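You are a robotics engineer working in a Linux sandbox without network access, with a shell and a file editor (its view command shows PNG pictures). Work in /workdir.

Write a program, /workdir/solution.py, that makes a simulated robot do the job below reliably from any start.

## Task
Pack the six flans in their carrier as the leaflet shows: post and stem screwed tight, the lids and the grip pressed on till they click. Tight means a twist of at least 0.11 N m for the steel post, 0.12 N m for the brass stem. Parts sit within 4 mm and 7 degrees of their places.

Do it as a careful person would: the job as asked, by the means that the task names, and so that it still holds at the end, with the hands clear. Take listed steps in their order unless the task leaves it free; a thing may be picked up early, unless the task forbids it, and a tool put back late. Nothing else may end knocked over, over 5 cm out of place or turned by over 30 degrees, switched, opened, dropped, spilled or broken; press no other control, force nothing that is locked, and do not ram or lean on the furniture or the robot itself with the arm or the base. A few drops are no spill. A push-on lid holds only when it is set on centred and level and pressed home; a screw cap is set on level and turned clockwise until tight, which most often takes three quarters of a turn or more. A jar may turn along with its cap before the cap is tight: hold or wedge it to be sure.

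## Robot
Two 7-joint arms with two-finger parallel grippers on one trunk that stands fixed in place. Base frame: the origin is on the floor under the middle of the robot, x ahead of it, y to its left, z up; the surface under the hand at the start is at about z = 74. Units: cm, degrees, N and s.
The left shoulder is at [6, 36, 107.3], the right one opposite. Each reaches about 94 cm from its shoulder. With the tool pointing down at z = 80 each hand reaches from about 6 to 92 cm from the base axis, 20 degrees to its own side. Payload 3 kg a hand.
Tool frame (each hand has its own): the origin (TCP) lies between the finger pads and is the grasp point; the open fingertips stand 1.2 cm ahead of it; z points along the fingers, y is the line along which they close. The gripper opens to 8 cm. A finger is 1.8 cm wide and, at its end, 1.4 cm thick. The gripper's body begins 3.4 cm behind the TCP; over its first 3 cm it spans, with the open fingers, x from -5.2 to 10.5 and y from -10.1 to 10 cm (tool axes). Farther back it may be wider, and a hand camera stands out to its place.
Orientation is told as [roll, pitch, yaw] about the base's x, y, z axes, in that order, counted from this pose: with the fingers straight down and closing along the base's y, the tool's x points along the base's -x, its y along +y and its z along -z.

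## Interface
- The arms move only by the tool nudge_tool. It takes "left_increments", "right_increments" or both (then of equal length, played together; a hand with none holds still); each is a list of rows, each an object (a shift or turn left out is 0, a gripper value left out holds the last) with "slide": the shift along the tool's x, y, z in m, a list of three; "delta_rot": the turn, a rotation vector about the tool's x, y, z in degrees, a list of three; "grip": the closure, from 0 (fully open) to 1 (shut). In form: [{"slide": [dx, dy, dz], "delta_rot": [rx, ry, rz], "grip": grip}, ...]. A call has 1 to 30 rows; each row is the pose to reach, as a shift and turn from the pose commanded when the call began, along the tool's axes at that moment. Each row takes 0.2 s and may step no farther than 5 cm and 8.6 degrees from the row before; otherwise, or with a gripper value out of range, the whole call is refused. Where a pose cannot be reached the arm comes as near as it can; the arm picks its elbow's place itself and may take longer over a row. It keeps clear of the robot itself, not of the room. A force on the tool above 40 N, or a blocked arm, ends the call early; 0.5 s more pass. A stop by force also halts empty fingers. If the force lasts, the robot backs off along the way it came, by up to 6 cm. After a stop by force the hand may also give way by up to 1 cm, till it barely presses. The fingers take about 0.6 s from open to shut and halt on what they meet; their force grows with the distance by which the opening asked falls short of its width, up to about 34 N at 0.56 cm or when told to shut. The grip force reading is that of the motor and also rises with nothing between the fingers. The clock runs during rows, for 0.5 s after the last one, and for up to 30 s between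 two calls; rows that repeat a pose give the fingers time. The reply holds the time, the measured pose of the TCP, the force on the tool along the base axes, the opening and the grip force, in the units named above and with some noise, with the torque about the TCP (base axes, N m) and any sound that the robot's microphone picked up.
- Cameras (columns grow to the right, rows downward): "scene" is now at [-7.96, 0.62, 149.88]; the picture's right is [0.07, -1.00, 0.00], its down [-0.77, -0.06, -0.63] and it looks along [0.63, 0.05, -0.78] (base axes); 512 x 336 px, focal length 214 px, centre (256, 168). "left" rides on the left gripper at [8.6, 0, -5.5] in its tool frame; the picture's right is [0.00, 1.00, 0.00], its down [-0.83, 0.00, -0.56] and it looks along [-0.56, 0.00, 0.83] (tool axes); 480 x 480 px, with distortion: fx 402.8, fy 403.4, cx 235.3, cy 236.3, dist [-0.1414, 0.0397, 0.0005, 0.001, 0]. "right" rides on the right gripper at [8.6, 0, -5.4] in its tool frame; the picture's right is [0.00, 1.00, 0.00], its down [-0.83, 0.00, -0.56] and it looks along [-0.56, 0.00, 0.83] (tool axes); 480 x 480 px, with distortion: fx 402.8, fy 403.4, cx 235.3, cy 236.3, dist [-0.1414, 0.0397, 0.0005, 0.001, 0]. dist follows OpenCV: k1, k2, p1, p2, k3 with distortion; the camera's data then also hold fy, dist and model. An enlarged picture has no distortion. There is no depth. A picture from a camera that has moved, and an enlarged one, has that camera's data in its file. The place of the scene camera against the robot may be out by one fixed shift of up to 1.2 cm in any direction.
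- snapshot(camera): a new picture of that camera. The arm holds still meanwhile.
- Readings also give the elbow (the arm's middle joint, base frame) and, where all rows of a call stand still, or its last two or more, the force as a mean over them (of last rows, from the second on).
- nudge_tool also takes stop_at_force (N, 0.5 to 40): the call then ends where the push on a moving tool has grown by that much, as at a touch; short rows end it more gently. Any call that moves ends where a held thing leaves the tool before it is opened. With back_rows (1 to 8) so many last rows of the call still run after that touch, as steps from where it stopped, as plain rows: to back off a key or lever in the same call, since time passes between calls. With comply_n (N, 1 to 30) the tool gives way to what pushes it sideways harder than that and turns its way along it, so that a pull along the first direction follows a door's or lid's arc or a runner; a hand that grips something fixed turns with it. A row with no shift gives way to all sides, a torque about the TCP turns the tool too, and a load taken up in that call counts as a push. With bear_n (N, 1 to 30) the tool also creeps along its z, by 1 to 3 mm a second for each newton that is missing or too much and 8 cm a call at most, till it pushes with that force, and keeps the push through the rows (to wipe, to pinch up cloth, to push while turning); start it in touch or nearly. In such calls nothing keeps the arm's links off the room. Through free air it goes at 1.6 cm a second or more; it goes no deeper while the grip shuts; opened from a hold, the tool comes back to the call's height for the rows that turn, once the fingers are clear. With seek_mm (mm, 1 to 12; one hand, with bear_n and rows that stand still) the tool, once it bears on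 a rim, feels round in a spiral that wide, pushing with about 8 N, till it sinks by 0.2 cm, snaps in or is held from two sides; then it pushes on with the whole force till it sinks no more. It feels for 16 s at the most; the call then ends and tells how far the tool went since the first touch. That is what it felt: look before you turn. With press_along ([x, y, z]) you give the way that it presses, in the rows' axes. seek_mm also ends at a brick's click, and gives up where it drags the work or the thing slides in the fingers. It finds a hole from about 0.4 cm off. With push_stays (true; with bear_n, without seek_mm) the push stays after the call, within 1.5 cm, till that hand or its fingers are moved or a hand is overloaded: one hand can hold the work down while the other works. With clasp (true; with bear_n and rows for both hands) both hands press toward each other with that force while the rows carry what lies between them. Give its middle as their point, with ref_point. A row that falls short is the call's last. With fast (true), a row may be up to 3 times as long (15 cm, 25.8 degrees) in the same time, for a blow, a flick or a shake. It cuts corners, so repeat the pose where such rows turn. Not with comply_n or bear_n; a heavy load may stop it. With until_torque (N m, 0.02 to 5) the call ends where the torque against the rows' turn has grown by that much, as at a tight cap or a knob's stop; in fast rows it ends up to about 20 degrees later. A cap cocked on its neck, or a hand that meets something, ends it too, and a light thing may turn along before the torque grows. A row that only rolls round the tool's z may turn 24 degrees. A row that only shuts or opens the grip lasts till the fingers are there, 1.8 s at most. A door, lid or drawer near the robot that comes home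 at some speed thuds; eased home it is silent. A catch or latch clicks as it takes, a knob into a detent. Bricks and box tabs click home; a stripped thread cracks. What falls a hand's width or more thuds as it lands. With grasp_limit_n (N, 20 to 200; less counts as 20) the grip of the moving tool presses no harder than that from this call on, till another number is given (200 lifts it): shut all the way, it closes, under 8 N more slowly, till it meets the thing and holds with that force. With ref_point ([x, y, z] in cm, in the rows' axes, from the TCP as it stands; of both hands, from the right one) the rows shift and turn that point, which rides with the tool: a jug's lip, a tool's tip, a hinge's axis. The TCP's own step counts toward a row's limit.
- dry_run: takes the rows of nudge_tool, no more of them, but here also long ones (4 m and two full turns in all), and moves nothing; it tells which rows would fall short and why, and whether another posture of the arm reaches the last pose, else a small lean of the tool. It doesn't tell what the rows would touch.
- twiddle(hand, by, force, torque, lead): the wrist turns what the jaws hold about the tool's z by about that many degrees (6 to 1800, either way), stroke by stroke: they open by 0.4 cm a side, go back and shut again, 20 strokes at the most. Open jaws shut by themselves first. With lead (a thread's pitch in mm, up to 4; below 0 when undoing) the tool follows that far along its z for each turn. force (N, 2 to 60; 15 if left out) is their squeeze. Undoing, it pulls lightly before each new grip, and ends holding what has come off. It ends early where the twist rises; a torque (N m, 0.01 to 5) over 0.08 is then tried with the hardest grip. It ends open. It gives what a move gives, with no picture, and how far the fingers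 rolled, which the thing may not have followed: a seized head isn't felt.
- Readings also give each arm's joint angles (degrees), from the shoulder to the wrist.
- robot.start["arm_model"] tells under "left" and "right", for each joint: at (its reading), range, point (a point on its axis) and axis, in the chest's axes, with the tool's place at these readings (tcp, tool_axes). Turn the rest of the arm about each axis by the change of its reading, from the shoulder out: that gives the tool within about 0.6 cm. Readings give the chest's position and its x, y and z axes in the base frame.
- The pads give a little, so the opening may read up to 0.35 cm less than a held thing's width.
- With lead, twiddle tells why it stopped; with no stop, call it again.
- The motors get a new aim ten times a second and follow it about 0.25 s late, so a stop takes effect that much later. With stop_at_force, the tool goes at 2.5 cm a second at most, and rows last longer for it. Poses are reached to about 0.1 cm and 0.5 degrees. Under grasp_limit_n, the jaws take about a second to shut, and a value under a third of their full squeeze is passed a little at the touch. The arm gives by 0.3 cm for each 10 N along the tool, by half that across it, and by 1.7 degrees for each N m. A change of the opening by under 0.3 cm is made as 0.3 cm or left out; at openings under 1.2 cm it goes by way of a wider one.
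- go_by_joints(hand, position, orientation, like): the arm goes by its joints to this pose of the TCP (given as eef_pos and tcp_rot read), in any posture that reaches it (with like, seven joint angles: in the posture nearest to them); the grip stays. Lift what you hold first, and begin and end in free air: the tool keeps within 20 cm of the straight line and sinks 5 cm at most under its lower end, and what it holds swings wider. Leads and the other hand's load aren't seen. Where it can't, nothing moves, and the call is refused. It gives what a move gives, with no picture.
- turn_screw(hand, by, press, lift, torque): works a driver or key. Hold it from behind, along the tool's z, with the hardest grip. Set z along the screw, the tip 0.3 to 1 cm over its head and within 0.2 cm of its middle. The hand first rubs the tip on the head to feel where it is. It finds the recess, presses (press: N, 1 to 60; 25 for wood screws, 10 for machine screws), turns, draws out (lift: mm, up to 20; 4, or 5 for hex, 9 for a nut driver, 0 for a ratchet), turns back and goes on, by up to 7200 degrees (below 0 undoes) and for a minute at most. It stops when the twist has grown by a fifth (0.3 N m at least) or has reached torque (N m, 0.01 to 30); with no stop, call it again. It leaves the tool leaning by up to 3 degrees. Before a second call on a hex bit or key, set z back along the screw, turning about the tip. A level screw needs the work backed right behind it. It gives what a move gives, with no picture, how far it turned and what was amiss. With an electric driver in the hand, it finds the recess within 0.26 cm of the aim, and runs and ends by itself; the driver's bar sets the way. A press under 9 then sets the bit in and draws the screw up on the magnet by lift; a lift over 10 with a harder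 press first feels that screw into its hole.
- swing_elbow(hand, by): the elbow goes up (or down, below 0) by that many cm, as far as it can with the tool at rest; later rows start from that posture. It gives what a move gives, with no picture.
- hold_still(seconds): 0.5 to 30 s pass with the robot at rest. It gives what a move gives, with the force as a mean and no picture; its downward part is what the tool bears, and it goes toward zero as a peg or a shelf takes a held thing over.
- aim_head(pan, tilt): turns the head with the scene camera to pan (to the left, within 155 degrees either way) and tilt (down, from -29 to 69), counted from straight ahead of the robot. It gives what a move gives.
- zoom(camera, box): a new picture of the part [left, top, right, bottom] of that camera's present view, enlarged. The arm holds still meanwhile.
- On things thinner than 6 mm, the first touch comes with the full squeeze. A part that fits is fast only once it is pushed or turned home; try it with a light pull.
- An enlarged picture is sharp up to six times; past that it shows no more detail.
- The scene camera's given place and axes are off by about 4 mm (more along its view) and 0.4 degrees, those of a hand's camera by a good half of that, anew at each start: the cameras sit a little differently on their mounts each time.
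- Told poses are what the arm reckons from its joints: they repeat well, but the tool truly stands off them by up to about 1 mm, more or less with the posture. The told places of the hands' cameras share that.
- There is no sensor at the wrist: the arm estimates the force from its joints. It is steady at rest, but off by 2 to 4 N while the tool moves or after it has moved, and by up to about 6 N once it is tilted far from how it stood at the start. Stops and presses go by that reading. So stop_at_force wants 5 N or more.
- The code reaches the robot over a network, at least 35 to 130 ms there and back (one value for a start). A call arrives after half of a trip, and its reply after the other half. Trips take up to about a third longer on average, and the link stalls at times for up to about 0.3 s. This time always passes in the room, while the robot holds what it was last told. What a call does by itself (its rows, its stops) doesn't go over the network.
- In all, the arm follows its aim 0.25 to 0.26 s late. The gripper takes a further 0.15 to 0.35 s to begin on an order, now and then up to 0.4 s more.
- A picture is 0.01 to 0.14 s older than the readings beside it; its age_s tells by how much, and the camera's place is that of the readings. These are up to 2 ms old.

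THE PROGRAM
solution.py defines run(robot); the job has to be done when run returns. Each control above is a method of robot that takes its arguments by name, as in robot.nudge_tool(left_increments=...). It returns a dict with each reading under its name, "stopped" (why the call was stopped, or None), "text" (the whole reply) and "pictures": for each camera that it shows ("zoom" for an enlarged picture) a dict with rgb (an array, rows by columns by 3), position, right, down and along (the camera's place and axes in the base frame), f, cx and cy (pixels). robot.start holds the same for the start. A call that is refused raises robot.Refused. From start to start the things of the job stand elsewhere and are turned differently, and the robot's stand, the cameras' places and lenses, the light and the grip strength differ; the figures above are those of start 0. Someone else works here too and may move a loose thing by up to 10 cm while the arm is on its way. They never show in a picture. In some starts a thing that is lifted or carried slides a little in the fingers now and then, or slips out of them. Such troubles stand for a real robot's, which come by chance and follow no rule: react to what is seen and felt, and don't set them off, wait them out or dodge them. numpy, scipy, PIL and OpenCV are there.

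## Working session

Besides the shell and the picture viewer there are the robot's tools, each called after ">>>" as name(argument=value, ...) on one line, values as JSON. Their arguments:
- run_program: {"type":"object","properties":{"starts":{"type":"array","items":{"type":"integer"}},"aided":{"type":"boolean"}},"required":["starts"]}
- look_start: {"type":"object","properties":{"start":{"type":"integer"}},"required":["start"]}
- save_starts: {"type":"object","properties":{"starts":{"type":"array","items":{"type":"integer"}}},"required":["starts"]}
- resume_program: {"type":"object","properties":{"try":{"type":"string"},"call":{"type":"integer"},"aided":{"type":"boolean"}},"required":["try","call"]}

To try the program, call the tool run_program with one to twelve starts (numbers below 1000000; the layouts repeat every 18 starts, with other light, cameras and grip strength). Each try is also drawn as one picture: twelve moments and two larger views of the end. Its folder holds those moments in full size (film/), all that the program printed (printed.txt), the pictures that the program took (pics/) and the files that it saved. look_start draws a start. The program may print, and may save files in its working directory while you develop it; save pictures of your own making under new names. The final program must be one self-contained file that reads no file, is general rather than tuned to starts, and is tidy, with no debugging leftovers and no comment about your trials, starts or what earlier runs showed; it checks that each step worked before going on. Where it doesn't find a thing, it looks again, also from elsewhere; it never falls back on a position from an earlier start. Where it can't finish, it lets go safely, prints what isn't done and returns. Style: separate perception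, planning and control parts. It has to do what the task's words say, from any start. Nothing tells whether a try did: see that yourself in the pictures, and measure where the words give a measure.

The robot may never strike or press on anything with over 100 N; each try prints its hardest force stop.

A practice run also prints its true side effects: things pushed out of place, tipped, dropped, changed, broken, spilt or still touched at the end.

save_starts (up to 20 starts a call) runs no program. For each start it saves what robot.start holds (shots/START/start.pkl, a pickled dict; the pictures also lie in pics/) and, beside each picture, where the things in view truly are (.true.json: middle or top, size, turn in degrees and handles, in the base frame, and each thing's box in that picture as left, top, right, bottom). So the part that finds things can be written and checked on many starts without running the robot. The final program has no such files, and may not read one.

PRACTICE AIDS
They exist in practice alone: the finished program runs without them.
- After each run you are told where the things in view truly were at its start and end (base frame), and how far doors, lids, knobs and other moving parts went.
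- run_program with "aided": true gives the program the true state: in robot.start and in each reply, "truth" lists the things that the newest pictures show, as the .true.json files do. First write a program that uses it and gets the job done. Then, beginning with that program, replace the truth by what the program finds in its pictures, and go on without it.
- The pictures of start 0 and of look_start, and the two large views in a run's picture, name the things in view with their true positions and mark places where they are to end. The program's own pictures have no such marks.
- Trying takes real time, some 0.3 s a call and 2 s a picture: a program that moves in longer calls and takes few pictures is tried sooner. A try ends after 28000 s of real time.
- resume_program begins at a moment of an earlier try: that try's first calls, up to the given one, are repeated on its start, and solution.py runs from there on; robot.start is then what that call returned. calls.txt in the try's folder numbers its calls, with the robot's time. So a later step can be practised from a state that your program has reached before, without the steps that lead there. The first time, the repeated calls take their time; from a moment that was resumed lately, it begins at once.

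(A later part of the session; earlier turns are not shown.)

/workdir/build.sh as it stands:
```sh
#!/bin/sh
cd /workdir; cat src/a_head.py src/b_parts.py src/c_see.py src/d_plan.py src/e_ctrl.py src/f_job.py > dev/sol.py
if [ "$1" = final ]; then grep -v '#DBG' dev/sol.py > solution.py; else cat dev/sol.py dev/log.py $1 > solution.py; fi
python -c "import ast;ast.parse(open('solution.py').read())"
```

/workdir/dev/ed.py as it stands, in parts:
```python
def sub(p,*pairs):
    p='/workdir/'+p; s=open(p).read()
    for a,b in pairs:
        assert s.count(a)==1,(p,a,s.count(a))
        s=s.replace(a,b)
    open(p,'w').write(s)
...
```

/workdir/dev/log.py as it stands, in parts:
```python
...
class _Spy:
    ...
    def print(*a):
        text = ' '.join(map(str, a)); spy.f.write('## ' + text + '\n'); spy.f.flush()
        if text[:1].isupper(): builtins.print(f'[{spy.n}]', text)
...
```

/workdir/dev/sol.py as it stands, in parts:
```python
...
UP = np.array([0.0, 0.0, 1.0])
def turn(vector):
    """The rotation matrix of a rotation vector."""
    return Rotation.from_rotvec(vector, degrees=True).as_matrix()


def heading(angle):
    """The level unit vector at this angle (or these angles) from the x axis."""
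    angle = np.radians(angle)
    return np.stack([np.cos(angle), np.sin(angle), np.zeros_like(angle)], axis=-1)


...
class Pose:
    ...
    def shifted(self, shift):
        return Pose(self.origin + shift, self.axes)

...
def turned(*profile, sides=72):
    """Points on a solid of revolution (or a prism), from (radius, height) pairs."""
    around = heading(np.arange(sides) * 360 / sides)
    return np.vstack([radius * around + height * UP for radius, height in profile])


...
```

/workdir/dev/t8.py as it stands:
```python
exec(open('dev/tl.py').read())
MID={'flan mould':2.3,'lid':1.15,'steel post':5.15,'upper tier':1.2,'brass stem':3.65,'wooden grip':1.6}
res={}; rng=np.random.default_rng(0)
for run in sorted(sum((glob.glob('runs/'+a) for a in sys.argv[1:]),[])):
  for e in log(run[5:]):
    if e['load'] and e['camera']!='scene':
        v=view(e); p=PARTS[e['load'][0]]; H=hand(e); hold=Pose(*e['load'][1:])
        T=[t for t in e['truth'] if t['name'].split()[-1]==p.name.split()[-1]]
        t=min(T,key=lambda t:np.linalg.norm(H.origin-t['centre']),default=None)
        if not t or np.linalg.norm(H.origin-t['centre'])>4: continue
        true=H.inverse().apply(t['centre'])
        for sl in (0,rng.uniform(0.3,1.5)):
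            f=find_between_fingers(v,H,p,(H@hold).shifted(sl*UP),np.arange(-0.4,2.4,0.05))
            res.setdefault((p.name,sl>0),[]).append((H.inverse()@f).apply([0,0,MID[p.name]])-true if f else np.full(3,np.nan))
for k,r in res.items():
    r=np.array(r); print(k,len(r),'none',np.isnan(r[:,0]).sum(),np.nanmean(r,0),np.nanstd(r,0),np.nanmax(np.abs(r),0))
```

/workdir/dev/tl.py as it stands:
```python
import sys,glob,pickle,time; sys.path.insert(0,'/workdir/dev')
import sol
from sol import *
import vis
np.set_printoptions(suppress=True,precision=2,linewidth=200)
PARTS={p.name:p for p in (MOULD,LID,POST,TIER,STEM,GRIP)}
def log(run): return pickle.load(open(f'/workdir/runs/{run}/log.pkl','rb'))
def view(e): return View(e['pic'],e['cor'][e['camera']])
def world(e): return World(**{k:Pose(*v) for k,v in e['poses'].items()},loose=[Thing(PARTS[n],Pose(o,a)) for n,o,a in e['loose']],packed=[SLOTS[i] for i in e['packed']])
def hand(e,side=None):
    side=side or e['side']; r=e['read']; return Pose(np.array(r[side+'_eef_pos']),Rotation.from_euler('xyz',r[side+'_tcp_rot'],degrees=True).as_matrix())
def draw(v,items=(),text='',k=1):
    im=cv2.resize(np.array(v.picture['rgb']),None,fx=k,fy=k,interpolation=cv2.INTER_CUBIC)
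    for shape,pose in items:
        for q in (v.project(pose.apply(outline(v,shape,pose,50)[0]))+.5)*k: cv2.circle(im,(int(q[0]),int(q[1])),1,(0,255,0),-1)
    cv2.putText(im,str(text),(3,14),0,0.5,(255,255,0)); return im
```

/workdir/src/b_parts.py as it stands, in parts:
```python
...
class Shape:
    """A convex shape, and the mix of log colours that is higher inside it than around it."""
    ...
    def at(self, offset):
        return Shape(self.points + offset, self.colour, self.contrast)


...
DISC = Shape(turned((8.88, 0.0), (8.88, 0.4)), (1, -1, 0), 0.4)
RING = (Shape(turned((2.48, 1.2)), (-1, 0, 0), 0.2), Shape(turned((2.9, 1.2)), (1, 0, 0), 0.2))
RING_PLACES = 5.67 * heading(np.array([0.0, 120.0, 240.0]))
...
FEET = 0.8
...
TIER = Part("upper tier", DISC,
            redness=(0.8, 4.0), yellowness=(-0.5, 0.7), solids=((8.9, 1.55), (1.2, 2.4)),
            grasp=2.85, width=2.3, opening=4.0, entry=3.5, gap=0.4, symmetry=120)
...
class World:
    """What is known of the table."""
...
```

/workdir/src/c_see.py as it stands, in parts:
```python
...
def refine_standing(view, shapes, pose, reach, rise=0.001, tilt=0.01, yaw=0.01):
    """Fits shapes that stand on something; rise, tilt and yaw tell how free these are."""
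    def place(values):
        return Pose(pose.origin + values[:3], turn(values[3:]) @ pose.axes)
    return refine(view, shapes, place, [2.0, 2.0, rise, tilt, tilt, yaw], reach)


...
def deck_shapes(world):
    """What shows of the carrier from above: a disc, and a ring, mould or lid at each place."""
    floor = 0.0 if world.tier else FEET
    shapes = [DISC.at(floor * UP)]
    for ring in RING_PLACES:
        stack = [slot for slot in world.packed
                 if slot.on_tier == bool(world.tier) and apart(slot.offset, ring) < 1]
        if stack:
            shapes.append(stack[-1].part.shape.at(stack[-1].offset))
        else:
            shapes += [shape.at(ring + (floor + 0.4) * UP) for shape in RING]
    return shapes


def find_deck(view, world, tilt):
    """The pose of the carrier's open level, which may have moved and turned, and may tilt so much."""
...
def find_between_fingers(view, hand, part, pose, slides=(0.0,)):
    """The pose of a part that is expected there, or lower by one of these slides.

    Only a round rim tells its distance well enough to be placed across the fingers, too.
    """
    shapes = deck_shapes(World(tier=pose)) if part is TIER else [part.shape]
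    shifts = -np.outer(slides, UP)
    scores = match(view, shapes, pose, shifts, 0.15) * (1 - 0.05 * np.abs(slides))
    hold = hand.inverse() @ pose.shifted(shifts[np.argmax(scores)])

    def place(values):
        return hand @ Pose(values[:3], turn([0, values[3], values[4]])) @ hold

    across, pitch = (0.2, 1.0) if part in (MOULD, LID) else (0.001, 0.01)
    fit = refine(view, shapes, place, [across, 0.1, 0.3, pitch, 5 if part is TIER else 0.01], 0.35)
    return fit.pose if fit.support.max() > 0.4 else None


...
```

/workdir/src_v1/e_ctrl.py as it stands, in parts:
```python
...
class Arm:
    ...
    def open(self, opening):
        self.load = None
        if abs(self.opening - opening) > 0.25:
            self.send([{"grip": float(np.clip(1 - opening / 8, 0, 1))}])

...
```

View /tmp/a.png

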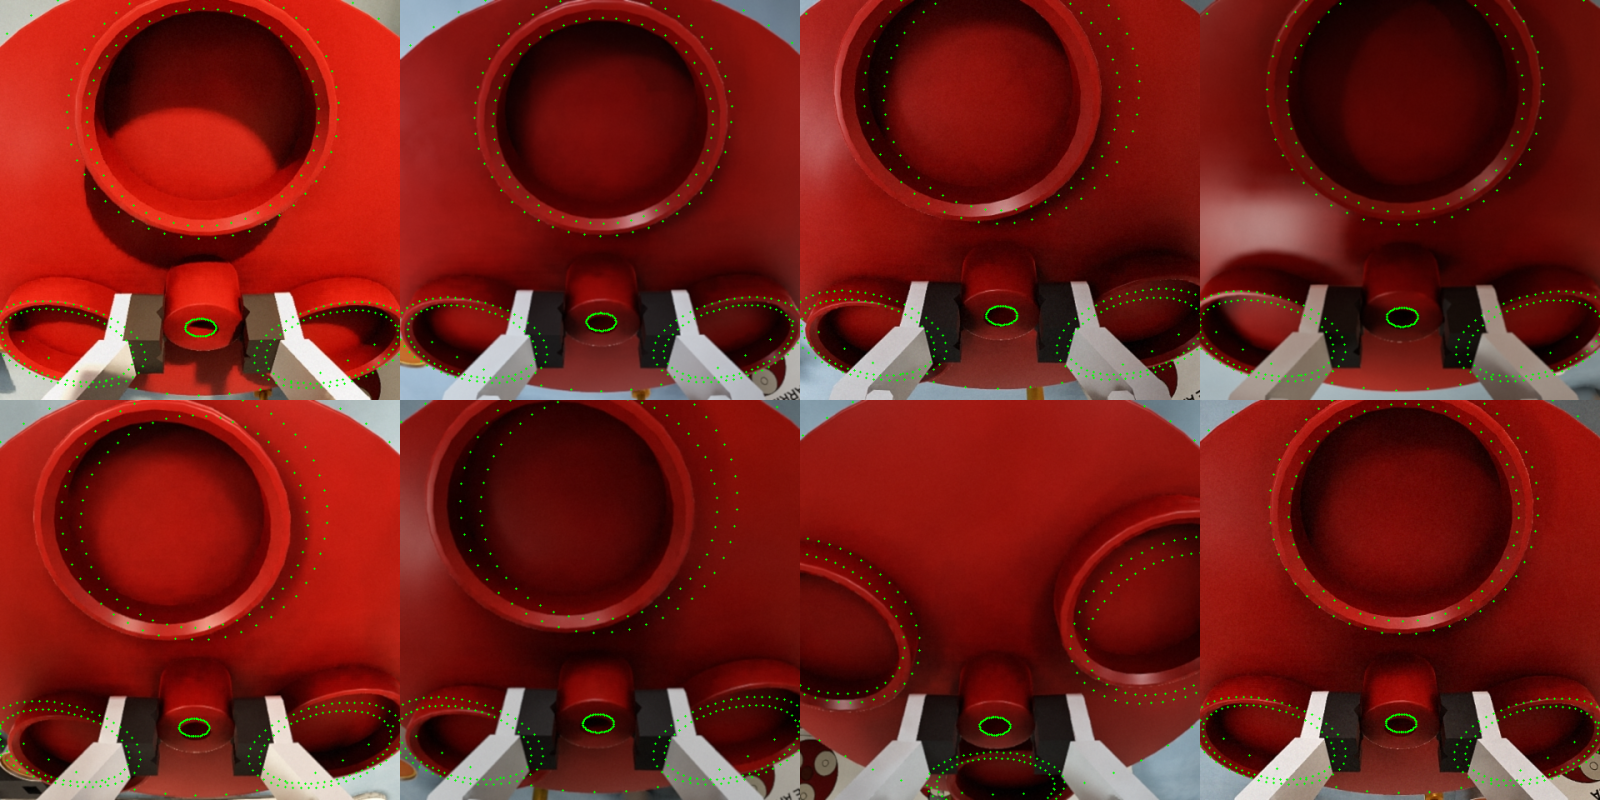

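```bash
cd /workdir && cat > dev/t7.py <<'E'
exec(open('dev/tl.py').read())
D=[]
for run in sorted(glob.glob('runs/013_*'))+['runs/012_start20']:
  for e in log(run[5:]):
    if e['camera']!='scene' and len(e['packed']) in (0,8) and e['load'] and e['load'][0]=='flan mould':
        v=view(e); w=world(e); d=find_deck(v,w,0.01)
        if d: D.append((v,d.shifted((0 if w.tier else FEET)*UP)))
print(len(D))
def shapes(g): return [DISC]+[Shape(turned((r,g[2])),c,0.2).at(g[3]*heading(a)) for a in (0.,120.,240.) for r,c in ((g[0],(-1,0,0)),(g[1],(1,0,0)))]
def score(g): return np.mean([refine_standing(v,shapes(g),d,0.3,rise=0.1,yaw=5).support for v,d in D[::2]],axis=0)
for g in [(2.48,2.9,1.6,5.67),(2.4,2.8,1.6,5.67),(2.4,2.8,1.4,5.67),(2.45,2.8,1.4,5.7),(2.45,2.85,1.4,5.7),(2.4,2.75,1.6,5.7),(2.42,2.78,1.6,5.6),(2.42,2.78,1.5,5.7),(2.35,2.75,1.6,5.7)]:
    s=score(g); print(g,s,s.mean().round(3))
E
python dev/t7.py
```

```text
18
(2.48, 2.9, 1.6, 5.67) [0.51 0.57 0.48 0.82 0.51 0.9  0.79] 0.655
(2.4, 2.8, 1.6, 5.67) [0.51 0.48 0.51 0.78 0.59 0.88 0.8 ] 0.653
(2.4, 2.8, 1.4, 5.67) [0.59 0.56 0.47 0.82 0.48 0.89 0.76] 0.653
(2.45, 2.8, 1.4, 5.7) [0.6  0.59 0.44 0.82 0.44 0.89 0.62] 0.629
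(2.45, 2.85, 1.4, 5.7) [0.6  0.58 0.54 0.82 0.58 0.89 0.82] 0.691
(2.4, 2.75, 1.6, 5.7) [0.41 0.51 0.44 0.82 0.4  0.81 0.27] 0.523
(2.42, 2.78, 1.6, 5.6) [0.38 0.6  0.5  0.83 0.53 0.9  0.79] 0.646
(2.42, 2.78, 1.5, 5.7) [0.59 0.55 0.44 0.82 0.44 0.88 0.43] 0.593
(2.35, 2.75, 1.6, 5.7) [0.42 0.34 0.47 0.66 0.51 0.61 0.35] 0.481
```

```bash
cd /workdir && sed -i 's/^for g in .*/for g in [(2.45,2.85,1.4,5.65),(2.45,2.85,1.3,5.7),(2.45,2.85,1.2,5.7),(2.5,2.9,1.2,5.75),(2.5,2.9,1.3,5.7),(2.47,2.87,1.3,5.7),(2.45,2.85,1.3,5.75),(2.5,2.9,1.2,5.8)]:/' dev/t7.py && python dev/t7.py
```

```text
18
(2.45, 2.85, 1.4, 5.65) [0.59 0.6  0.55 0.82 0.59 0.91 0.81] 0.696
(2.45, 2.85, 1.3, 5.7) [0.61 0.59 0.53 0.82 0.56 0.9  0.81] 0.688
(2.45, 2.85, 1.2, 5.7) [0.6  0.6  0.51 0.82 0.54 0.91 0.8 ] 0.681
(2.5, 2.9, 1.2, 5.75) [0.54 0.6  0.55 0.82 0.6  0.9  0.82] 0.69
(2.5, 2.9, 1.3, 5.7) [0.6  0.6  0.44 0.83 0.45 0.91 0.79] 0.66
(2.47, 2.87, 1.3, 5.7) [0.6  0.6  0.54 0.83 0.59 0.9  0.81] 0.696
(2.45, 2.85, 1.3, 5.75) [0.59 0.55 0.5  0.82 0.55 0.88 0.79] 0.669
(2.5, 2.9, 1.2, 5.8) [0.37 0.58 0.55 0.82 0.59 0.89 0.82] 0.66
```

```bash
cd /workdir && cat > /tmp/e.py <<'E'
exec(open('dev/ed.py').read())
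sub('src/b_parts.py',("RING = (Shape(turned((2.48, 1.2)), (-1, 0, 0), 0.2), Shape(turned((2.9, 1.2)), (1, 0, 0), 0.2))",
"HUB_HOLE = Shape(turned((0.45, 2.4)), (-1, 0, 0), 0.2)\nRING = (Shape(turned((2.46, 1.37)), (-1, 0, 0), 0.2), Shape(turned((2.86, 1.37)), (1, 0, 0), 0.2))"))
sub('src/c_see.py',("ring + (floor + 0.4) * UP","ring + floor * UP"),
("shapes = deck_shapes(World(tier=pose)) if part is TIER else [part.shape]","shapes = [DISC, HUB_HOLE] if part is TIER else [part.shape]"),
("turn([0, values[3], values[4]])","turn([0, values[3], 0])"),
("[across, 0.1, 0.3, pitch, 5 if part is TIER else 0.01]","[across, 0.1, 0.3, pitch]"),
("fit.support.max() > 0.4","fit.support.sum() > 0.35"))
E
python /tmp/e.py && ./build.sh && python dev/t8.py '013_*' 012_start20 | grep tier
```

```text
('upper tier', False) 8 none 0 [-0.01 -0.01  0.11] [0.05 0.1  0.04] [0.09 0.21 0.16]
('upper tier', True) 8 none 0 [-0.01 -0.01  0.11] [0.05 0.1  0.04] [0.09 0.21 0.16]
```

>>> run_program(starts=[21,23,26,28,33,34,35,36,37,38,39,40], aided=true)

```text
start 21: the program ran to its end; ended at 776 s after 453 calls; force stops 0; side effects: none; picture: runs/014_start21/film.png
truly, at the start (base frame, cm): flan carrier base middle [54.6, -5.1, 75.4], turned -94.0 degrees; upper flan tier middle [69.7, 16.5, 75.2], turned -90.0 degrees; filled flan mould middle [69.9, -4.1, 76.3], turned 39.0 degrees; filled flan mould middle [40.5, -25.9, 76.3], turned -144.0 degrees; filled flan mould middle [68.4, -20.6, 76.3], turned -164.0 degrees; filled flan mould middle [78.1, -47.4, 76.3], turned 72.0 degrees; filled flan mould middle [89.0, -33.4, 76.3], turned -25.0 degrees; filled flan mould middle [57.0, -29.7, 76.3], turned -120.0 degrees; steel post middle [77.0, -20.3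, 79.6], turned -91.0 degrees; brass stem middle [76.9, -26.7, 78.1], turned -91.0 degrees; wooden grip middle [74.3, -12.0, 75.6], turned 173.0 degrees; white flan lid middle [41.5, 13.2, 75.1], turned -51.0 degrees; white flan lid middle [48.0, 23.3, 75.1], turned -161.0 degrees; white flan lid middle [63.4, 32.8, 75.1], turned -149.0 degrees; white flan lid middle [41.6, 36.9, 75.1], turned -124.0 degrees; white flan lid middle [78.8, 37.4, 75.1], turned -148.0 degrees
truly, at the end (base frame, cm): flan carrier base middle [54.6, -5.2, 75.4], turned -95.0 degrees; upper flan tier middle [54.7, -5.1, 83.6], turned -94.0 degrees; filled flan mould middle [60.4, -5.6, 77.5], turned 33.0 degrees; filled flan mould middle [51.5, -9.8, 77.5], turned -149.0 degrees; filled flan mould middle [52.3, -0.1, 77.5], turned 161.0 degrees; filled flan mould middle [52.2, -0.1, 85.1], turned 119.0 degrees; filled flan mould middle [51.5, -9.8, 85.1], turned -29.0 degrees; filled flan mould middle [60.3, -5.5, 85.1], turned -145.0 degrees; steel post middle [54.6, -5.2, 80.8], turned -125.0 degrees; brass stem middle [54.6, -5.2, 88.5], turned -80.0 degrees; wooden grip middle [54.6, -5.2, 92.6], turned 169.0 degrees; white flan lid middle [60.3, -5.5, 88.0], turned -55.0 degrees; white flan lid middle [52.2, -0.1, 88.0], turned -119.0 degrees; white flan lid middle [51.5, -9.8, 88.0], turned -155.0 degrees; white flan lid middle [60.4, -5.6, 80.4], turned 97.0 degrees
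[329 t519.3] SLID white flan lid [ 0.01 -0.02 -1.05  0.02] -> [-0.04 -0.01 -1.1   0.25]
[384] Skew 2.7
[450] The six flans are packed.
packed 16 cpu 17

start 23: the program ran to its end; ended at 946 s after 585 calls; force stops 0; side effects: none; picture: runs/014_start23/film.png
truly, at the start (base frame, cm): flan carrier base middle [69.7, 6.2, 75.4], turned -92.0 degrees; upper flan tier middle [74.0, 26.5, 75.2], turned -90.0 degrees; filled flan mould middle [60.1, -9.5, 76.3], turned 2.0 degrees; filled flan mould middle [72.2, -24.8, 76.3], turned 90.0 degrees; filled flan mould middle [59.6, -19.8, 76.3], turned 174.0 degrees; filled flan mould middle [48.0, -14.8, 76.3], turned -99.0 degrees; filled flan mould middle [46.7, -33.5, 76.3], turned 117.0 degrees; filled flan mould middle [67.9, -37.3, 76.3], turned 144.0 degrees; steel post middle [78.6, -7.5, 79.6], turned -85.0 degrees; brass stem middle [79.2, -13.9, 78.1], turned -85.0 degrees; wooden grip middle [86.8, -16.2, 75.6], turned 170.0 degrees; white flan lid middle [51.2, 21.1, 75.1], turned -167.0 degrees; white flan lid middle [52.4, 40.4, 75.1], turned -1.0 degrees; white flan lid middle [41.1, 30.7, 75.1], turned 154.0 degrees; white flan lid middle [50.9, 51.2, 75.1], turned 176.0 degrees; white flan lid middle [61.0, 42.6, 75.1], turned -7.0 degrees
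truly, at the end (base frame, cm): flan carrier base middle [69.7, 6.2, 75.4], turned -92.0 degrees; upper flan tier middle [69.7, 6.2, 83.7], turned -90.0 degrees; filled flan mould middle [75.3, -3.3, 76.5], turned 128.0 degrees; filled flan mould middle [66.9, 11.4, 84.9], turned 137.0 degrees; filled flan mould middle [67.1, 11.2, 77.5], turned -149.0 degrees; filled flan mould middle [66.7, 1.4, 77.5], turned 114.0 degrees; filled flan mould middle [75.5, 6.3, 85.0], turned 130.0 degrees; steel post middle [69.7, 6.2, 80.8], turned -62.0 degrees; brass stem middle [79.2, -14.0, 78.1], turned -85.0 degrees; wooden grip middle [86.8, -16.2, 75.6], turned 170.0 degrees; white flan lid middle [52.4, 40.4, 75.1], turned -1.0 degrees; white flan lid middle [67.1, 11.2, 80.4], turned 148.0 degrees; white flan lid middle [66.7, 1.4, 80.4], turned 173.0 degrees; white flan lid middle [61.0, 42.6, 75.1], turned -7.0 degrees
[46] Setback: the flan mould slipped out of the fingers.
[88 t138.4] MOVED filled flan mould by>=2.5 to [46.8, -31.0, 76.3] yaw118.0 tilt0
[90 t139.3] MOVED filled flan mould by>=2.0 to [47.1, -26.5, 76.3] yaw117.0 tilt0
[91] Setback: the flan mould isn't where it was.
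[329] Seek upper tier 0.14
[344] Setback: the right arm was stopped: stopped in row 3 (right hand): the held thing left the tool; the commanded pose is now the measured one.
[345] Setback: the flan mould slipped out of the fingers.
[432] Setback: no flan mould is in sight.
[470] Setback: no flan mould is in sight.
[507] Setback: no flan mould is in sight.
[545] Setback: no flan mould is in sight.
[582] Setback: no flan mould is in sight.
[582] Giving up: the flan mould isn't in its place after 5 attempts. Not done: flan mould, lid, lid, lid, brass stem, wooden grip.
packed 10 cpu 32

start 26: the program ran to its end; ended at 796 s after 443 calls; force stops 0; side effects: none; picture: runs/014_start26/film.png
truly, at the start (base frame, cm): flan carrier base middle [70.3, 6.1, 75.4], turned -89.0 degrees; upper flan tier middle [66.8, 28.8, 75.2], turned -81.0 degrees; filled flan mould middle [71.7, -21.6, 76.3], turned -139.0 degrees; filled flan mould middle [49.2, -18.3, 76.3], turned -129.0 degrees; filled flan mould middle [54.7, 2.8, 76.3], turned -18.0 degrees; filled flan mould middle [39.6, -20.8, 76.3], turned 147.0 degrees; filled flan mould middle [47.4, -33.6, 76.3], turned -179.0 degrees; filled flan mould middle [67.6, -40.4, 76.3], turned 109.0 degrees; steel post middle [62.1, -18.2, 79.6], turned -81.0 degrees; brass stem middle [63.1, -24.5, 78.1], turned -81.0 degrees; wooden grip middle [41.3, -7.4, 75.6], turned 17.0 degrees; white flan lid middle [45.7, 47.3, 75.1], turned 51.0 degrees; white flan lid middle [35.2, 25.5, 75.1], turned 33.0 degrees; white flan lid middle [60.4, 55.2, 75.1], turned -120.0 degrees; white flan lid middle [46.3, 12.5, 75.1], turned -167.0 degrees; white flan lid middle [81.3, 45.5, 75.1], turned -26.0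 degrees
truly, at the end (base frame, cm): flan carrier base middle [70.3, 6.1, 75.4], turned -89.0 degrees; upper flan tier middle [70.3, 6.1, 83.6], turned -89.0 degrees; filled flan mould middle [67.6, 1.2, 85.1], turned -80.0 degrees; filled flan mould middle [75.9, 6.2, 85.1], turned -157.0 degrees; filled flan mould middle [76.0, 6.2, 77.5], turned 82.0 degrees; filled flan mould middle [67.4, 10.9, 85.1], turned 178.0 degrees; filled flan mould middle [67.6, 1.1, 77.5], turned -179.0 degrees; filled flan mould middle [67.5, 11.0, 77.5], turned 50.0 degrees; steel post middle [70.3, 6.1, 80.8], turned -59.0 degrees; brass stem middle [70.3, 6.1, 88.5], turned -74.0 degrees; wooden grip middle [70.3, 6.1, 92.6], turned 19.0 degrees; white flan lid middle [67.4, 10.9, 88.0], turned 35.0 degrees; white flan lid middle [67.6, 1.1, 80.4], turned -120.0 degrees; white flan lid middle [75.9, 6.2, 88.0], turned -164.0 degrees; white flan lid middle [67.5, 11.0, 80.4], turned -25.0 degrees; white flan lid middle [67.6, 1.2, 88.0], turned 138.0 degrees
[204] Seek steel post 0.5
[235] Seek upper tier -0.07
[440] The six flans are packed.
packed 16 cpu 18

start 28: the program ran to its end; ended at 658 s after 380 calls; force stops 0; side effects: none; picture: runs/014_start28/film.png
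truly, at the start (base frame, cm): flan carrier base middle [44.1, 9.0, 75.4], turned -33.0 degrees; upper flan tier middle [69.5, 22.9, 75.2], turned -87.0 degrees; filled flan mould middle [63.6, -25.4, 76.3], turned 63.0 degrees; filled flan mould middle [58.5, -35.5, 76.3], turned 13.0 degrees; filled flan mould middle [62.9, -45.2, 76.3], turned 48.0 degrees; filled flan mould middle [47.4, -35.2, 76.3], turned 109.0 degrees; filled flan mould middle [65.6, -8.8, 76.3], turned -39.0 degrees; filled flan mould middle [39.9, -13.3, 76.3], turned -25.0 degrees; steel post middle [76.1, -13.1, 79.6], turned -84.0 degrees; brass stem middle [76.7, -19.5, 78.1], turned -84.0 degrees; wooden grip middle [67.6, -16.2, 75.6], turned -177.0 degrees; white flan lid middle [52.0, 47.5, 75.1], turned -13.0 degrees; white flan lid middle [53.7, 30.6, 75.1], turned -69.0 degrees; white flan lid middle [37.3, 29.7, 75.1], turned 16.0 degrees; white flan lid middle [63.2, 46.4, 75.1], turned 110.0 degrees; white flan lid middle [86.4, 31.6, 75.1], turned 68.0 degrees
truly, at the end (base frame, cm): flan carrier base middle [44.2, 9.0, 75.4], turned -33.0 degrees; upper flan tier middle [55.1, 14.6, 79.1], turned -59.0 degrees; filled flan mould middle [38.6, 9.3, 77.5], turned 49.0 degrees; filled flan mould middle [58.5, -35.5, 76.3], turned 13.0 degrees; filled flan mould middle [62.9, -45.2, 76.3], turned 48.0 degrees; filled flan mould middle [46.8, 4.0, 77.5], turned 155.0 degrees; filled flan mould middle [65.6, -8.8, 76.3], turned -39.0 degrees; filled flan mould middle [47.1, 13.8, 77.5], turned -25.0 degrees; steel post middle [44.2, 9.0, 80.8], turned -123.0 degrees; brass stem middle [76.7, -19.5, 78.1], turned -84.0 degrees; wooden grip middle [67.6, -16.2, 75.6],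 turned -177.0 degrees; white flan lid middle [38.6, 9.3, 80.4], turned -16.0 degrees; white flan lid middle [46.8, 4.0, 80.4], turned -72.0 degrees; white flan lid middle [37.3, 29.7, 75.1], turned 16.0 degrees; white flan lid middle [63.2, 46.4, 75.1], turned 110.0 degrees; white flan lid middle [86.4, 31.6, 75.1], turned 68.0 degrees
[224] Setback: the upper tier slipped out of the fingers.
[263] Setback: no upper tier is in sight.
[301] Setback: no upper tier is in sight.
[339] Setback: no upper tier is in sight.
[377] Setback: no upper tier is in sight.
[377] Giving up: the upper tier isn't in its place after 5 attempts. Not done: upper tier, flan mould, flan mould, flan mould, lid, lid, lid, brass stem, wooden grip.
packed 7 cpu 22

start 33: the program ran to its end; ended at 793 s after 458 calls; force stops 0; side effects: none; picture: runs/014_start33/film.png
truly, at the start (base frame, cm): flan carrier base middle [61.3, 10.7, 75.4], turned -92.0 degrees; upper flan tier middle [70.4, 33.2, 75.2], turned -87.0 degrees; filled flan mould middle [55.0, -11.8, 76.3], turned 159.0 degrees; filled flan mould middle [42.2, 6.1, 76.3], turned 50.0 degrees; filled flan mould middle [47.1, -20.3, 76.3], turned -94.0 degrees; filled flan mould middle [65.5, -8.2, 76.3], turned -39.0 degrees; filled flan mould middle [44.4, -5.0, 76.3], turned 25.0 degrees; filled flan mould middle [58.7, -27.3, 76.3], turned -159.0 degrees; steel post middle [76.2, 4.3, 79.6], turned -84.0 degrees; brass stem middle [76.9, -2.0, 78.1], turned -84.0 degrees; wooden grip middle [75.7, 18.6, 75.6], turned 68.0 degrees; white flan lid middle [43.8, 21.5, 75.1], turned 3.0 degrees; white flan lid middle [54.3, 28.2, 75.1], turned 35.0 degrees; white flan lid middle [33.5, 37.6,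 75.1], turned -61.0 degrees; white flan lid middle [78.4, 57.5, 75.1], turned -74.0 degrees; white flan lid middle [87.8, 42.9, 75.1], turned 67.0 degrees
truly, at the end (base frame, cm): flan carrier base middle [61.3, 10.7, 75.4], turned -92.0 degrees; upper flan tier middle [61.3, 10.7, 83.6], turned -91.0 degrees; filled flan mould middle [66.9, 10.7, 85.1], turned 116.0 degrees; filled flan mould middle [66.9, 10.4, 77.5], turned 87.0 degrees; filled flan mould middle [58.6, 15.7, 85.1], turned -66.0 degrees; filled flan mould middle [58.6, 15.6, 77.5], turned -22.0 degrees; filled flan mould middle [58.2, 5.9, 77.5], turned 13.0 degrees; filled flan mould middle [58.4, 6.0, 85.1], turned -159.0 degrees; steel post middle [61.3, 10.7, 80.8], turned -63.0 degrees; brass stem middle [61.3, 10.7, 88.5], turned -77.0 degrees; wooden grip middle [61.3, 10.7, 92.6], turned 68.0 degrees; white flan lid middle [58.4, 6.0, 88.0], turned -62.0 degrees; white flan lid middle [58.2, 5.9, 80.4], turned -76.0 degrees; white flan lid middle [58.6, 15.7, 88.0], turned 74.0 degrees; white flan lid middle [66.9, 10.7, 88.0], turned 139.0 degrees
[247 t406.1] SLID upper flan tier [ 0.04 -0.02 -1.6   0.  ] -> [ 0.02  0.04 -1.91  0.02]
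[251] Seek upper tier 0.06
[364 t560.9] SLID white flan lid [-0.01 -0.01 -1.17  0.83] -> [-0.07  0.03 -1.57  0.82]
[372 t569.8] SLID white flan lid [-0.07 -0.03 -1.62  0.76] -> [-0.1   0.02 -1.56  0.48]
[396 t602.1] SLID white flan lid [-0.35  0.05 -1.15  1.19] -> [-0.36  0.04 -1.19  0.88]
[450] Seek wooden grip 0.25
[455] The six flans are packed.
packed 16 cpu 18

start 34: the program ran to its end; ended at 847 s after 486 calls; force stops 0; side effects: none; picture: runs/014_start34/film.png
truly, at the start (base frame, cm): flan carrier base middle [65.0, -5.0, 75.4], turned -90.0 degrees; upper flan tier middle [73.9, 14.9, 75.2], turned -93.0 degrees; filled flan mould middle [47.9, -7.2, 76.3], turned -81.0 degrees; filled flan mould middle [53.9, -19.7, 76.3], turned 118.0 degrees; filled flan mould middle [89.2, -38.1, 76.3], turned 7.0 degrees; filled flan mould middle [81.4, -37.5, 76.3], turned -4.0 degrees; filled flan mould middle [64.7, -28.0, 76.3], turned 44.0 degrees; filled flan mould middle [77.6, -49.8, 76.3], turned -58.0 degrees; steel post middle [81.8, -17.1, 79.6], turned -89.0 degrees; brass stem middle [81.9, -23.5, 78.1], turned -89.0 degrees; wooden grip middle [78.3, -9.1, 75.6], turned 107.0 degrees; white flan lid middle [49.7, 3.3, 75.1], turned 177.0 degrees; white flan lid middle [50.1, 35.8, 75.1], turned 13.0 degrees; white flan lid middle [52.6, 18.3, 75.1], turned -48.0 degrees; white flan lid middle [67.6, 33.0, 75.1], turned 13.0 degrees; white flan lid middle [88.9, 29.5, 75.1], turned 72.0 degrees
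truly, at the end (base frame, cm): flan carrier base middle [64.9, -5.1, 75.4], turned -91.0 degrees; upper flan tier middle [64.9, -5.0, 83.6], turned -91.0 degrees; filled flan mould middle [70.5, -5.1, 77.5], turned -132.0 degrees; filled flan mould middle [62.1, -0.1, 77.5], turned 156.0 degrees; filled flan mould middle [62.0, -9.9, 85.1], turned 35.0 degrees; filled flan mould middle [62.2, 0.0, 85.1], turned -65.0 degrees; filled flan mould middle [62.0, -9.9, 77.5], turned 43.0 degrees; filled flan mould middle [70.5, -5.1, 85.1], turned -58.0 degrees; steel post middle [64.9, -5.1, 80.8], turned -121.0 degrees; brass stem middle [64.9, -5.1, 88.5], turned 120.0 degrees; wooden grip middle [64.9, -5.1, 92.6], turned 106.0 degrees; white flan lid middle [70.5, -5.1, 80.4], turned 177.0 degrees; white flan lid middle [70.5, -5.1, 88.0], turned 14.0 degrees; white flan lid middle [62.2, 0.0, 88.0], turned -51.0 degrees; white flan lid middle [62.0, -9.9, 80.4], turned 12.0 degrees; white flan lid middle [62.0, -9.9, 88.0], turned 69.0 degrees
[217 t391.3] MOVED wooden grip by>=4.8 to [81.0, -5.1, 75.6] yaw107.0 tilt0
[218] Setback: the wooden grip isn't where it was.
[219 t392.3] MOVED wooden grip by>=2.8 to [83.0, -2.1, 75.6] yaw107.0 tilt0
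[372 t594.1] SLID white flan lid [-0.05  0.01 -1.05  0.16] -> [-0.05 -0.02 -1.07  0.39]
[426 t658.6] SLID white flan lid [-0.53  0.02 -1.34  1.64] -> [-0.47  0.04 -1.28  1.36]
[453 t753.8] MOVED brass stem by>=0.7 to [64.9, -5.0, 88.6] yaw-41.0 tilt0
[477] Seek wooden grip 0.18
[483] The six flans are packed.
packed 16 cpu 20

start 35: the program ran to its end; ended at 797 s after 478 calls; force stops 0; side effects: none; picture: runs/014_start35/film.png
truly, at the start (base frame, cm): flan carrier base middle [48.7, -10.2, 75.4], turned 174.0 degrees; upper flan tier middle [68.7, 11.8, 75.2], turned -88.0 degrees; filled flan mould middle [36.3, -37.1, 76.3], turned 174.0 degrees; filled flan mould middle [57.5, -39.8, 76.3], turned -68.0 degrees; filled flan mould middle [62.0, -49.2, 76.3], turned -12.0 degrees; filled flan mould middle [62.1, -30.8, 76.3], turned -111.0 degrees; filled flan mould middle [48.8, -50.5, 76.3], turned -154.0 degrees; filled flan mould middle [45.8, -26.7, 76.3], turned 112.0 degrees; steel post middle [76.8, -14.5, 79.6], turned -90.0 degrees; brass stem middle [76.8, -20.9, 78.1], turned -90.0 degrees; wooden grip middle [66.4, -11.6, 75.6], turned -97.0 degrees; white flan lid middle [41.8, 6.5, 75.1], turned -4.0 degrees; white flan lid middle [53.1, 9.1, 75.1], turned -94.0 degrees; white flan lid middle [44.5, 21.8, 75.1], turned -128.0 degrees; white flan lid middle [54.9, 30.8, 75.1], turned -155.0 degrees; white flan lid middle [66.6, 35.8, 75.1], turned -135.0 degrees
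truly, at the end (base frame, cm): flan carrier base middle [48.7, -10.2, 75.4], turned 174.0 degrees; upper flan tier middle [48.7, -10.2, 83.6], turned -65.0 degrees; filled flan mould middle [48.1, -15.8, 85.1], turned -145.0 degrees; filled flan mould middle [53.8, -7.8, 85.1], turned -82.0 degrees; filled flan mould middle [44.0, -7.0, 85.1], turned -47.0 degrees; filled flan mould middle [44.2, -6.9, 77.5], turned -157.0 degrees; filled flan mould middle [48.1, -15.8, 77.5], turned -121.0 degrees; filled flan mould middle [54.0, -7.9, 77.5], turned 115.0 degrees; steel post middle [48.7, -10.2, 80.8], turned -96.0 degrees; brass stem middle [48.7, -10.2, 88.5], turned -115.0 degrees; wooden grip middle [48.7, -10.2, 92.6], turned -102.0 degrees; white flan lid middle [54.0, -7.9, 80.4], turned 0.0 degrees; white flan lid middle [44.2, -6.9, 80.4], turned -90.0 degrees; white flan lid middle [48.1, -15.8, 88.0], turned -128.0 degrees; white flan lid middle [53.8, -7.8, 88.0], turned -149.0 degrees; white flan lid middle [44.0, -7.0, 88.0], turned -132.0 degrees
[195] Setback: the steel post isn't where it was.
[252] Seek upper tier 0.1
[379 t569.1] SLID white flan lid [-0.11  0.07 -1.08  0.04] -> [-0.1   0.04 -1.06  0.35]
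[410] Skew 2.2
[469] Seek wooden grip 0.32
[475] The six flans are packed.
packed 16 cpu 20

start 36: the program ran to its end; ended at 796 s after 502 calls; force stops 0; side effects: none; picture: runs/014_start36/film.png
truly, at the start (base frame, cm): flan carrier base middle [52.5, 4.3, 75.4], turned 171.0 degrees; upper flan tier middle [68.9, 29.9, 75.2], turned -79.0 degrees; filled flan mould middle [53.5, -10.5, 76.3], turned -90.0 degrees; filled flan mould middle [43.9, -39.1, 76.3], turned -36.0 degrees; filled flan mould middle [63.7, -38.5, 76.3], turned 34.0 degrees; filled flan mould middle [34.7, -3.6, 76.3], turned -173.0 degrees; filled flan mould middle [75.3, -31.6, 76.3], turned 128.0 degrees; filled flan mould middle [62.8, -17.8, 76.3], turned -30.0 degrees; steel post middle [73.6, -5.9, 79.6], turned -82.0 degrees; brass stem middle [74.5, -12.2, 78.1], turned -82.0 degrees; wooden grip middle [66.4, 3.5, 75.6], turned 95.0 degrees; white flan lid middle [53.1, 30.0, 75.1], turned -88.0 degrees; white flan lid middle [40.6, 40.2, 75.1], turned -11.0 degrees; white flan lid middle [52.9, 42.6, 75.1], turned -98.0 degrees; white flan lid middle [36.2, 14.3, 75.1], turned 139.0 degrees; white flan lid middle [66.2, 50.1, 75.1], turned -43.0 degrees
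truly, at the end (base frame, cm): flan carrier base middle [52.5, 4.3, 75.4], turned 171.0 degrees; upper flan tier middle [52.4, 4.3, 83.7], turned -67.0 degrees; filled flan mould middle [48.1, 7.8, 77.5], turned -75.0 degrees; filled flan mould middle [57.7, 6.5, 85.0], turned 36.0 degrees; filled flan mould middle [57.9, 6.4, 77.5], turned 140.0 degrees; filled flan mould middle [51.7, -1.2, 77.5], turned 139.0 degrees; filled flan mould middle [48.0, 7.8, 85.0], turned 32.0 degrees; steel post middle [52.5, 4.3, 80.8], turned -99.0 degrees; brass stem middle [74.5, -12.2, 78.1], turned -82.0 degrees; wooden grip middle [42.2, 26.0, 75.6], turned 95.0 degrees; white flan lid middle [53.1, 30.0, 75.1], turned -88.0 degrees; white flan lid middle [52.9, 42.6, 75.1], turned -98.0 degrees; white flan lid middle [57.9, 6.4, 80.4], turned 145.0 degrees; white flan lid middle [51.7, -1.2, 80.4], turned -42.0 degrees; white flan lid middle [37.7, -12.7, 75.1], turned -88.0 degrees
[49 t68.3] MOVED filled flan mould by>=9.8 to [57.4, 0.6, 77.8] yaw57.0 tilt83
[49] Setback: the right arm was stopped: stopped in row 2 (right hand): the held thing left the tool; the commanded pose is now the measured one.
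[50] Setback: the flan mould slipped out of the fingers.
[297] Seek upper tier 0.17
[349] Setback: no flan mould is in sight.
[387] Setback: no flan mould is in sight.
[424] Setback: no flan mould is in sight.
[462] Setback: no flan mould is in sight.
[499] Setback: no flan mould is in sight.
[499] Giving up: the flan mould isn't in its place after 5 attempts. Not done: flan mould, lid, lid, lid, brass stem, wooden grip.
packed 10 cpu 26

start 37: the program ran to its end; ended at 787 s after 446 calls; force stops 0; side effects: none; picture: runs/014_start37/film.png
truly, at the start (base frame, cm): flan carrier base middle [60.1, -6.0, 75.4], turned 4.0 degrees; upper flan tier middle [69.0, 21.5, 75.2], turned -90.0 degrees; filled flan mould middle [51.1, -24.4, 76.3], turned -70.0 degrees; filled flan mould middle [47.7, -35.7, 76.3], turned -5.0 degrees; filled flan mould middle [65.1, -20.4, 76.3], turned -84.0 degrees; filled flan mould middle [38.3, -13.7, 76.3], turned -101.0 degrees; filled flan mould middle [56.7, -34.1, 76.3], turned -118.0 degrees; filled flan mould middle [79.5, -41.3, 76.3], turned -57.0 degrees; steel post middle [74.1, -17.6, 79.6], turned -83.0 degrees; brass stem middle [74.9, -24.0, 78.1], turned -83.0 degrees; wooden grip middle [40.2, -3.4, 75.6], turned 81.0 degrees; white flan lid middle [38.4, 38.1, 75.1], turned 2.0 degrees; white flan lid middle [50.4, 15.3, 75.1], turned 67.0 degrees; white flan lid middle [71.1, 48.4, 75.1], turned -160.0 degrees; white flan lid middle [45.2, 28.0, 75.1], turned -22.0 degrees; white flan lid middle [83.3, 36.4, 75.1], turned -33.0 degrees
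truly, at the end (base frame, cm): flan carrier base middle [60.1, -6.0, 75.4], turned 4.0 degrees; upper flan tier middle [60.1, -6.0, 83.6], turned -114.0 degrees; filled flan mould middle [59.6, -0.4, 77.5], turned -55.0 degrees; filled flan mould middle [55.5, -9.2, 85.1], turned -11.0 degrees; filled flan mould middle [65.1, -8.4, 77.5], turned -80.0 degrees; filled flan mould middle [55.4, -9.3, 77.5], turned -128.0 degrees; filled flan mould middle [59.5, -0.4, 85.1], turned -92.0 degrees; filled flan mould middle [65.2, -8.3, 85.1], turned -92.0 degrees; steel post middle [60.1, -6.0, 80.8], turned -85.0 degrees; brass stem middle [60.1, -6.0, 88.5], turned -95.0 degrees; wooden grip middle [60.1, -6.0, 92.6], turned 76.0 degrees; white flan lid middle [55.4, -9.3, 80.4], turned 71.0 degrees; white flan lid middle [65.2, -8.3, 88.0], turned -164.0 degrees; white flan lid middle [59.5, -0.4, 88.0], turned -26.0 degrees; white flan lid middle [55.5, -9.2, 88.0], turned -39.0 degrees; white flan lid middle [65.1, -8.4, 80.4], turned 180.0 degrees
[381] Skew 2.9
[443] The six flans are packed.
packed 16 cpu 17

start 38: the program ran to its end; ended at 802 s after 472 calls; force stops 0; side effects: none; picture: runs/014_start38/film.png
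truly, at the start (base frame, cm): flan carrier base middle [58.8, -1.3, 75.4], turned -83.0 degrees; upper flan tier middle [69.0, 21.5, 75.2], turned -90.0 degrees; filled flan mould middle [40.9, -2.5, 76.3], turned -97.0 degrees; filled flan mould middle [65.3, -22.3, 76.3], turned 98.0 degrees; filled flan mould middle [44.8, -17.0, 76.3], turned -75.0 degrees; filled flan mould middle [84.7, -20.7, 76.3], turned -76.0 degrees; filled flan mould middle [74.4, 3.9, 76.3], turned -170.0 degrees; filled flan mould middle [69.4, -42.4, 76.3], turned -6.0 degrees; steel post middle [75.6, -12.0, 79.6], turned -90.0 degrees; brass stem middle [75.6, -18.4, 78.1], turned -90.0 degrees; wooden grip middle [53.6, -15.5, 75.6], turned 67.0 degrees; white flan lid middle [40.1, 8.7, 75.1], turned -104.0 degrees; white flan lid middle [49.3, 23.4, 75.1], turned 80.0 degrees; white flan lid middle [32.7, 21.5, 75.1], turned -152.0 degrees; white flan lid middle [67.5, 40.5, 75.1], turned -161.0 degrees; white flan lid middle [83.6, 40.2, 75.1], turned -34.0 degrees
truly, at the end (base frame, cm): flan carrier base middle [58.7, -1.3, 75.4], turned -83.0 degrees; upper flan tier middle [58.8, -1.3, 83.6], turned -83.0 degrees; filled flan mould middle [64.3, -0.5, 77.5], turned -140.0 degrees; filled flan mould middle [55.2, 3.3, 85.1], turned 144.0 degrees; filled flan mould middle [56.6, -6.5, 77.5], turned -77.0 degrees; filled flan mould middle [56.6, -6.6, 85.1], turned -72.0 degrees; filled flan mould middle [55.3, 3.2, 77.5], turned -173.0 degrees; filled flan mould middle [64.3, -0.6, 85.1], turned -7.0 degrees; steel post middle [58.7, -1.3, 80.8], turned -112.0 degrees; brass stem middle [58.7, -1.3, 88.5], turned -119.0 degrees; wooden grip middle [58.7, -1.3, 92.6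], turned 25.0 degrees; white flan lid middle [55.3, 3.2, 80.4], turned -106.0 degrees; white flan lid middle [56.6, -6.6, 88.0], turned -151.0 degrees; white flan lid middle [64.3, -0.6, 88.0], turned -162.0 degrees; white flan lid middle [55.2, 3.3, 88.0], turned -37.0 degrees; white flan lid middle [64.3, -0.5, 80.4], turned 140.0 degrees
[251] Seek upper tier -0.0
[321 t495.7] SLID filled flan mould [-0.96  0.02 -2.46  1.93] -> [-0.93  0.01 -2.48  1.68]
[322 t498.2] SLID filled flan mould [-0.93  0.01 -2.48  1.68] -> [-0.98 -0.01 -2.37  1.38]
[400 t609.2] SLID white flan lid [-0.03 -0.06 -1.19  0.39] -> [-0.07  0.02 -1.21  0.1 ]
[400] Seek lid -0.25
[407] Skew -5.8
[469] The six flans are packed.
packed 16 cpu 18

start 39: the program ran to its end; ended at 814 s after 457 calls; force stops 0; side effects: none; picture: runs/014_start39/film.png
truly, at the start (base frame, cm): flan carrier base middle [54.6, -5.1, 75.4], turned -94.0 degrees; upper flan tier middle [69.7, 16.5, 75.2], turned -90.0 degrees; filled flan mould middle [69.9, -4.1, 76.3], turned 39.0 degrees; filled flan mould middle [40.5, -25.9, 76.3], turned -144.0 degrees; filled flan mould middle [68.4, -20.7, 76.3], turned -164.0 degrees; filled flan mould middle [78.1, -47.4, 76.3], turned 72.0 degrees; filled flan mould middle [88.9, -33.5, 76.3], turned -25.0 degrees; filled flan mould middle [57.0, -29.7, 76.3], turned -120.0 degrees; steel post middle [77.0, -20.3, 79.6], turned -91.0 degrees; brass stem middle [76.9, -26.7, 78.1], turned -91.0 degrees; wooden grip middle [74.3, -12.0, 75.6], turned 173.0 degrees; white flan lid middle [41.5, 13.2, 75.1], turned -51.0 degrees; white flan lid middle [48.1, 23.3, 75.1], turned -161.0 degrees; white flan lid middle [63.5, 32.7, 75.1],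 turned -149.0 degrees; white flan lid middle [41.6, 36.9, 75.1], turned -124.0 degrees; white flan lid middle [78.8, 37.4, 75.1], turned -148.0 degrees
truly, at the end (base frame, cm): flan carrier base middle [54.6, -5.1, 75.4], turned -94.0 degrees; upper flan tier middle [54.7, -5.1, 83.6], turned -92.0 degrees; filled flan mould middle [60.2, -5.4, 77.5], turned 34.0 degrees; filled flan mould middle [51.4, -9.8, 77.5], turned -148.0 degrees; filled flan mould middle [52.2, 0.1, 77.5], turned 162.0 degrees; filled flan mould middle [52.0, 0.0, 85.1], turned 120.0 degrees; filled flan mould middle [51.7, -9.8, 85.1], turned -28.0 degrees; filled flan mould middle [60.3, -5.3, 85.1], turned -141.0 degrees; steel post middle [54.6, -5.1, 80.8], turned -64.0 degrees; brass stem middle [54.6, -5.1, 88.5], turned -70.0 degrees; wooden grip middle [54.6, -5.1, 92.6], turned 170.0 degrees; white flan lid middle [60.3, -5.3, 88.0], turned -52.0 degrees; white flan lid middle [52.2, 0.1, 80.4], turned -165.0 degrees; white flan lid middle [51.4, -9.8, 80.4], turned -155.0 degrees; white flan lid middle [52.0, 0.0, 88.0], turned -126.0 degrees; white flan lid middle [51.7, -9.8, 88.0], turned -151.0 degrees
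[196 t259.9] SLID steel post [ 0.05 -0.04 -1.79  0.06] -> [-0.02  0.03 -4.1   0.01]
[196] Setback: the steel post slipped out of the fingers.
[251] Seek upper tier 0.13
[322 t533.5] MOVED filled flan mould by>=0.8 to [51.5, -9.8, 85.1] yaw-29.0 tilt0
[454] The six flans are packed.
packed 16 cpu 20

start 40: the program ran to its end; ended at 812 s after 475 calls; force stops 0; side effects: none; picture: runs/014_start40/film.png
truly, at the start (base frame, cm): flan carrier base middle [63.4, -4.6, 75.4], turned -90.0 degrees; upper flan tier middle [76.8, 15.7, 75.2], turned -92.0 degrees; filled flan mould middle [59.1, -18.9, 76.3], turned -100.0 degrees; filled flan mould middle [56.8, -29.6, 76.3], turned 159.0 degrees; filled flan mould middle [67.4, -31.1, 76.3], turned -176.0 degrees; filled flan mould middle [70.5, -22.0, 76.3], turned 144.0 degrees; filled flan mould middle [43.9, -13.0, 76.3], turned 133.0 degrees; filled flan mould middle [54.7, -41.3, 76.3], turned -63.0 degrees; steel post middle [79.9, -15.2, 79.6], turned -84.0 degrees; brass stem middle [80.6, -21.6, 78.1], turned -84.0 degrees; wooden grip middle [77.7, 0.8, 75.6], turned -23.0 degrees; white flan lid middle [60.6, 10.1, 75.1], turned 109.0 degrees; white flan lid middle [59.1, 37.6, 75.1], turned 165.0 degrees; white flan lid middle [60.2, 25.4, 75.1], turned -84.0 degrees; white flan lid middle [44.8, 18.8, 75.1], turned -160.0 degrees; white flan lid middle [73.6, 39.0, 75.1], turned -27.0 degrees
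truly, at the end (base frame, cm): flan carrier base middle [63.4, -4.7, 75.4], turned -90.0 degrees; upper flan tier middle [63.4, -4.6, 83.6], turned -91.0 degrees; filled flan mould middle [69.0, -4.6, 77.5], turned -110.0 degrees; filled flan mould middle [60.6, -9.5, 85.1], turned 163.0 degrees; filled flan mould middle [60.5, 0.3, 85.1], turned -118.0 degrees; filled flan mould middle [60.5, 0.2, 77.5], turned -166.0 degrees; filled flan mould middle [60.7, -9.6, 77.5], turned 133.0 degrees; filled flan mould middle [69.0, -4.7, 85.1], turned -72.0 degrees; steel post middle [63.4, -4.7, 80.8], turned -59.0 degrees; brass stem middle [63.4, -4.7, 88.5], turned -139.0 degrees; wooden grip middle [63.4, -4.7, 92.6], turned -23.0 degrees; white flan lid middle [60.5, 0.3, 88.0], turned 163.0 degrees; white flan lid middle [60.6, -9.5, 88.0], turned -80.0 degrees; white flan lid middle [69.0, -4.7, 88.0], turned -24.0 degrees; white flan lid middle [60.5, 0.2, 80.4], turned -173.0 degrees
[399] Seek lid -0.28
[407] Skew -2.1
[472] The six flans are packed.
packed 16 cpu 18
```

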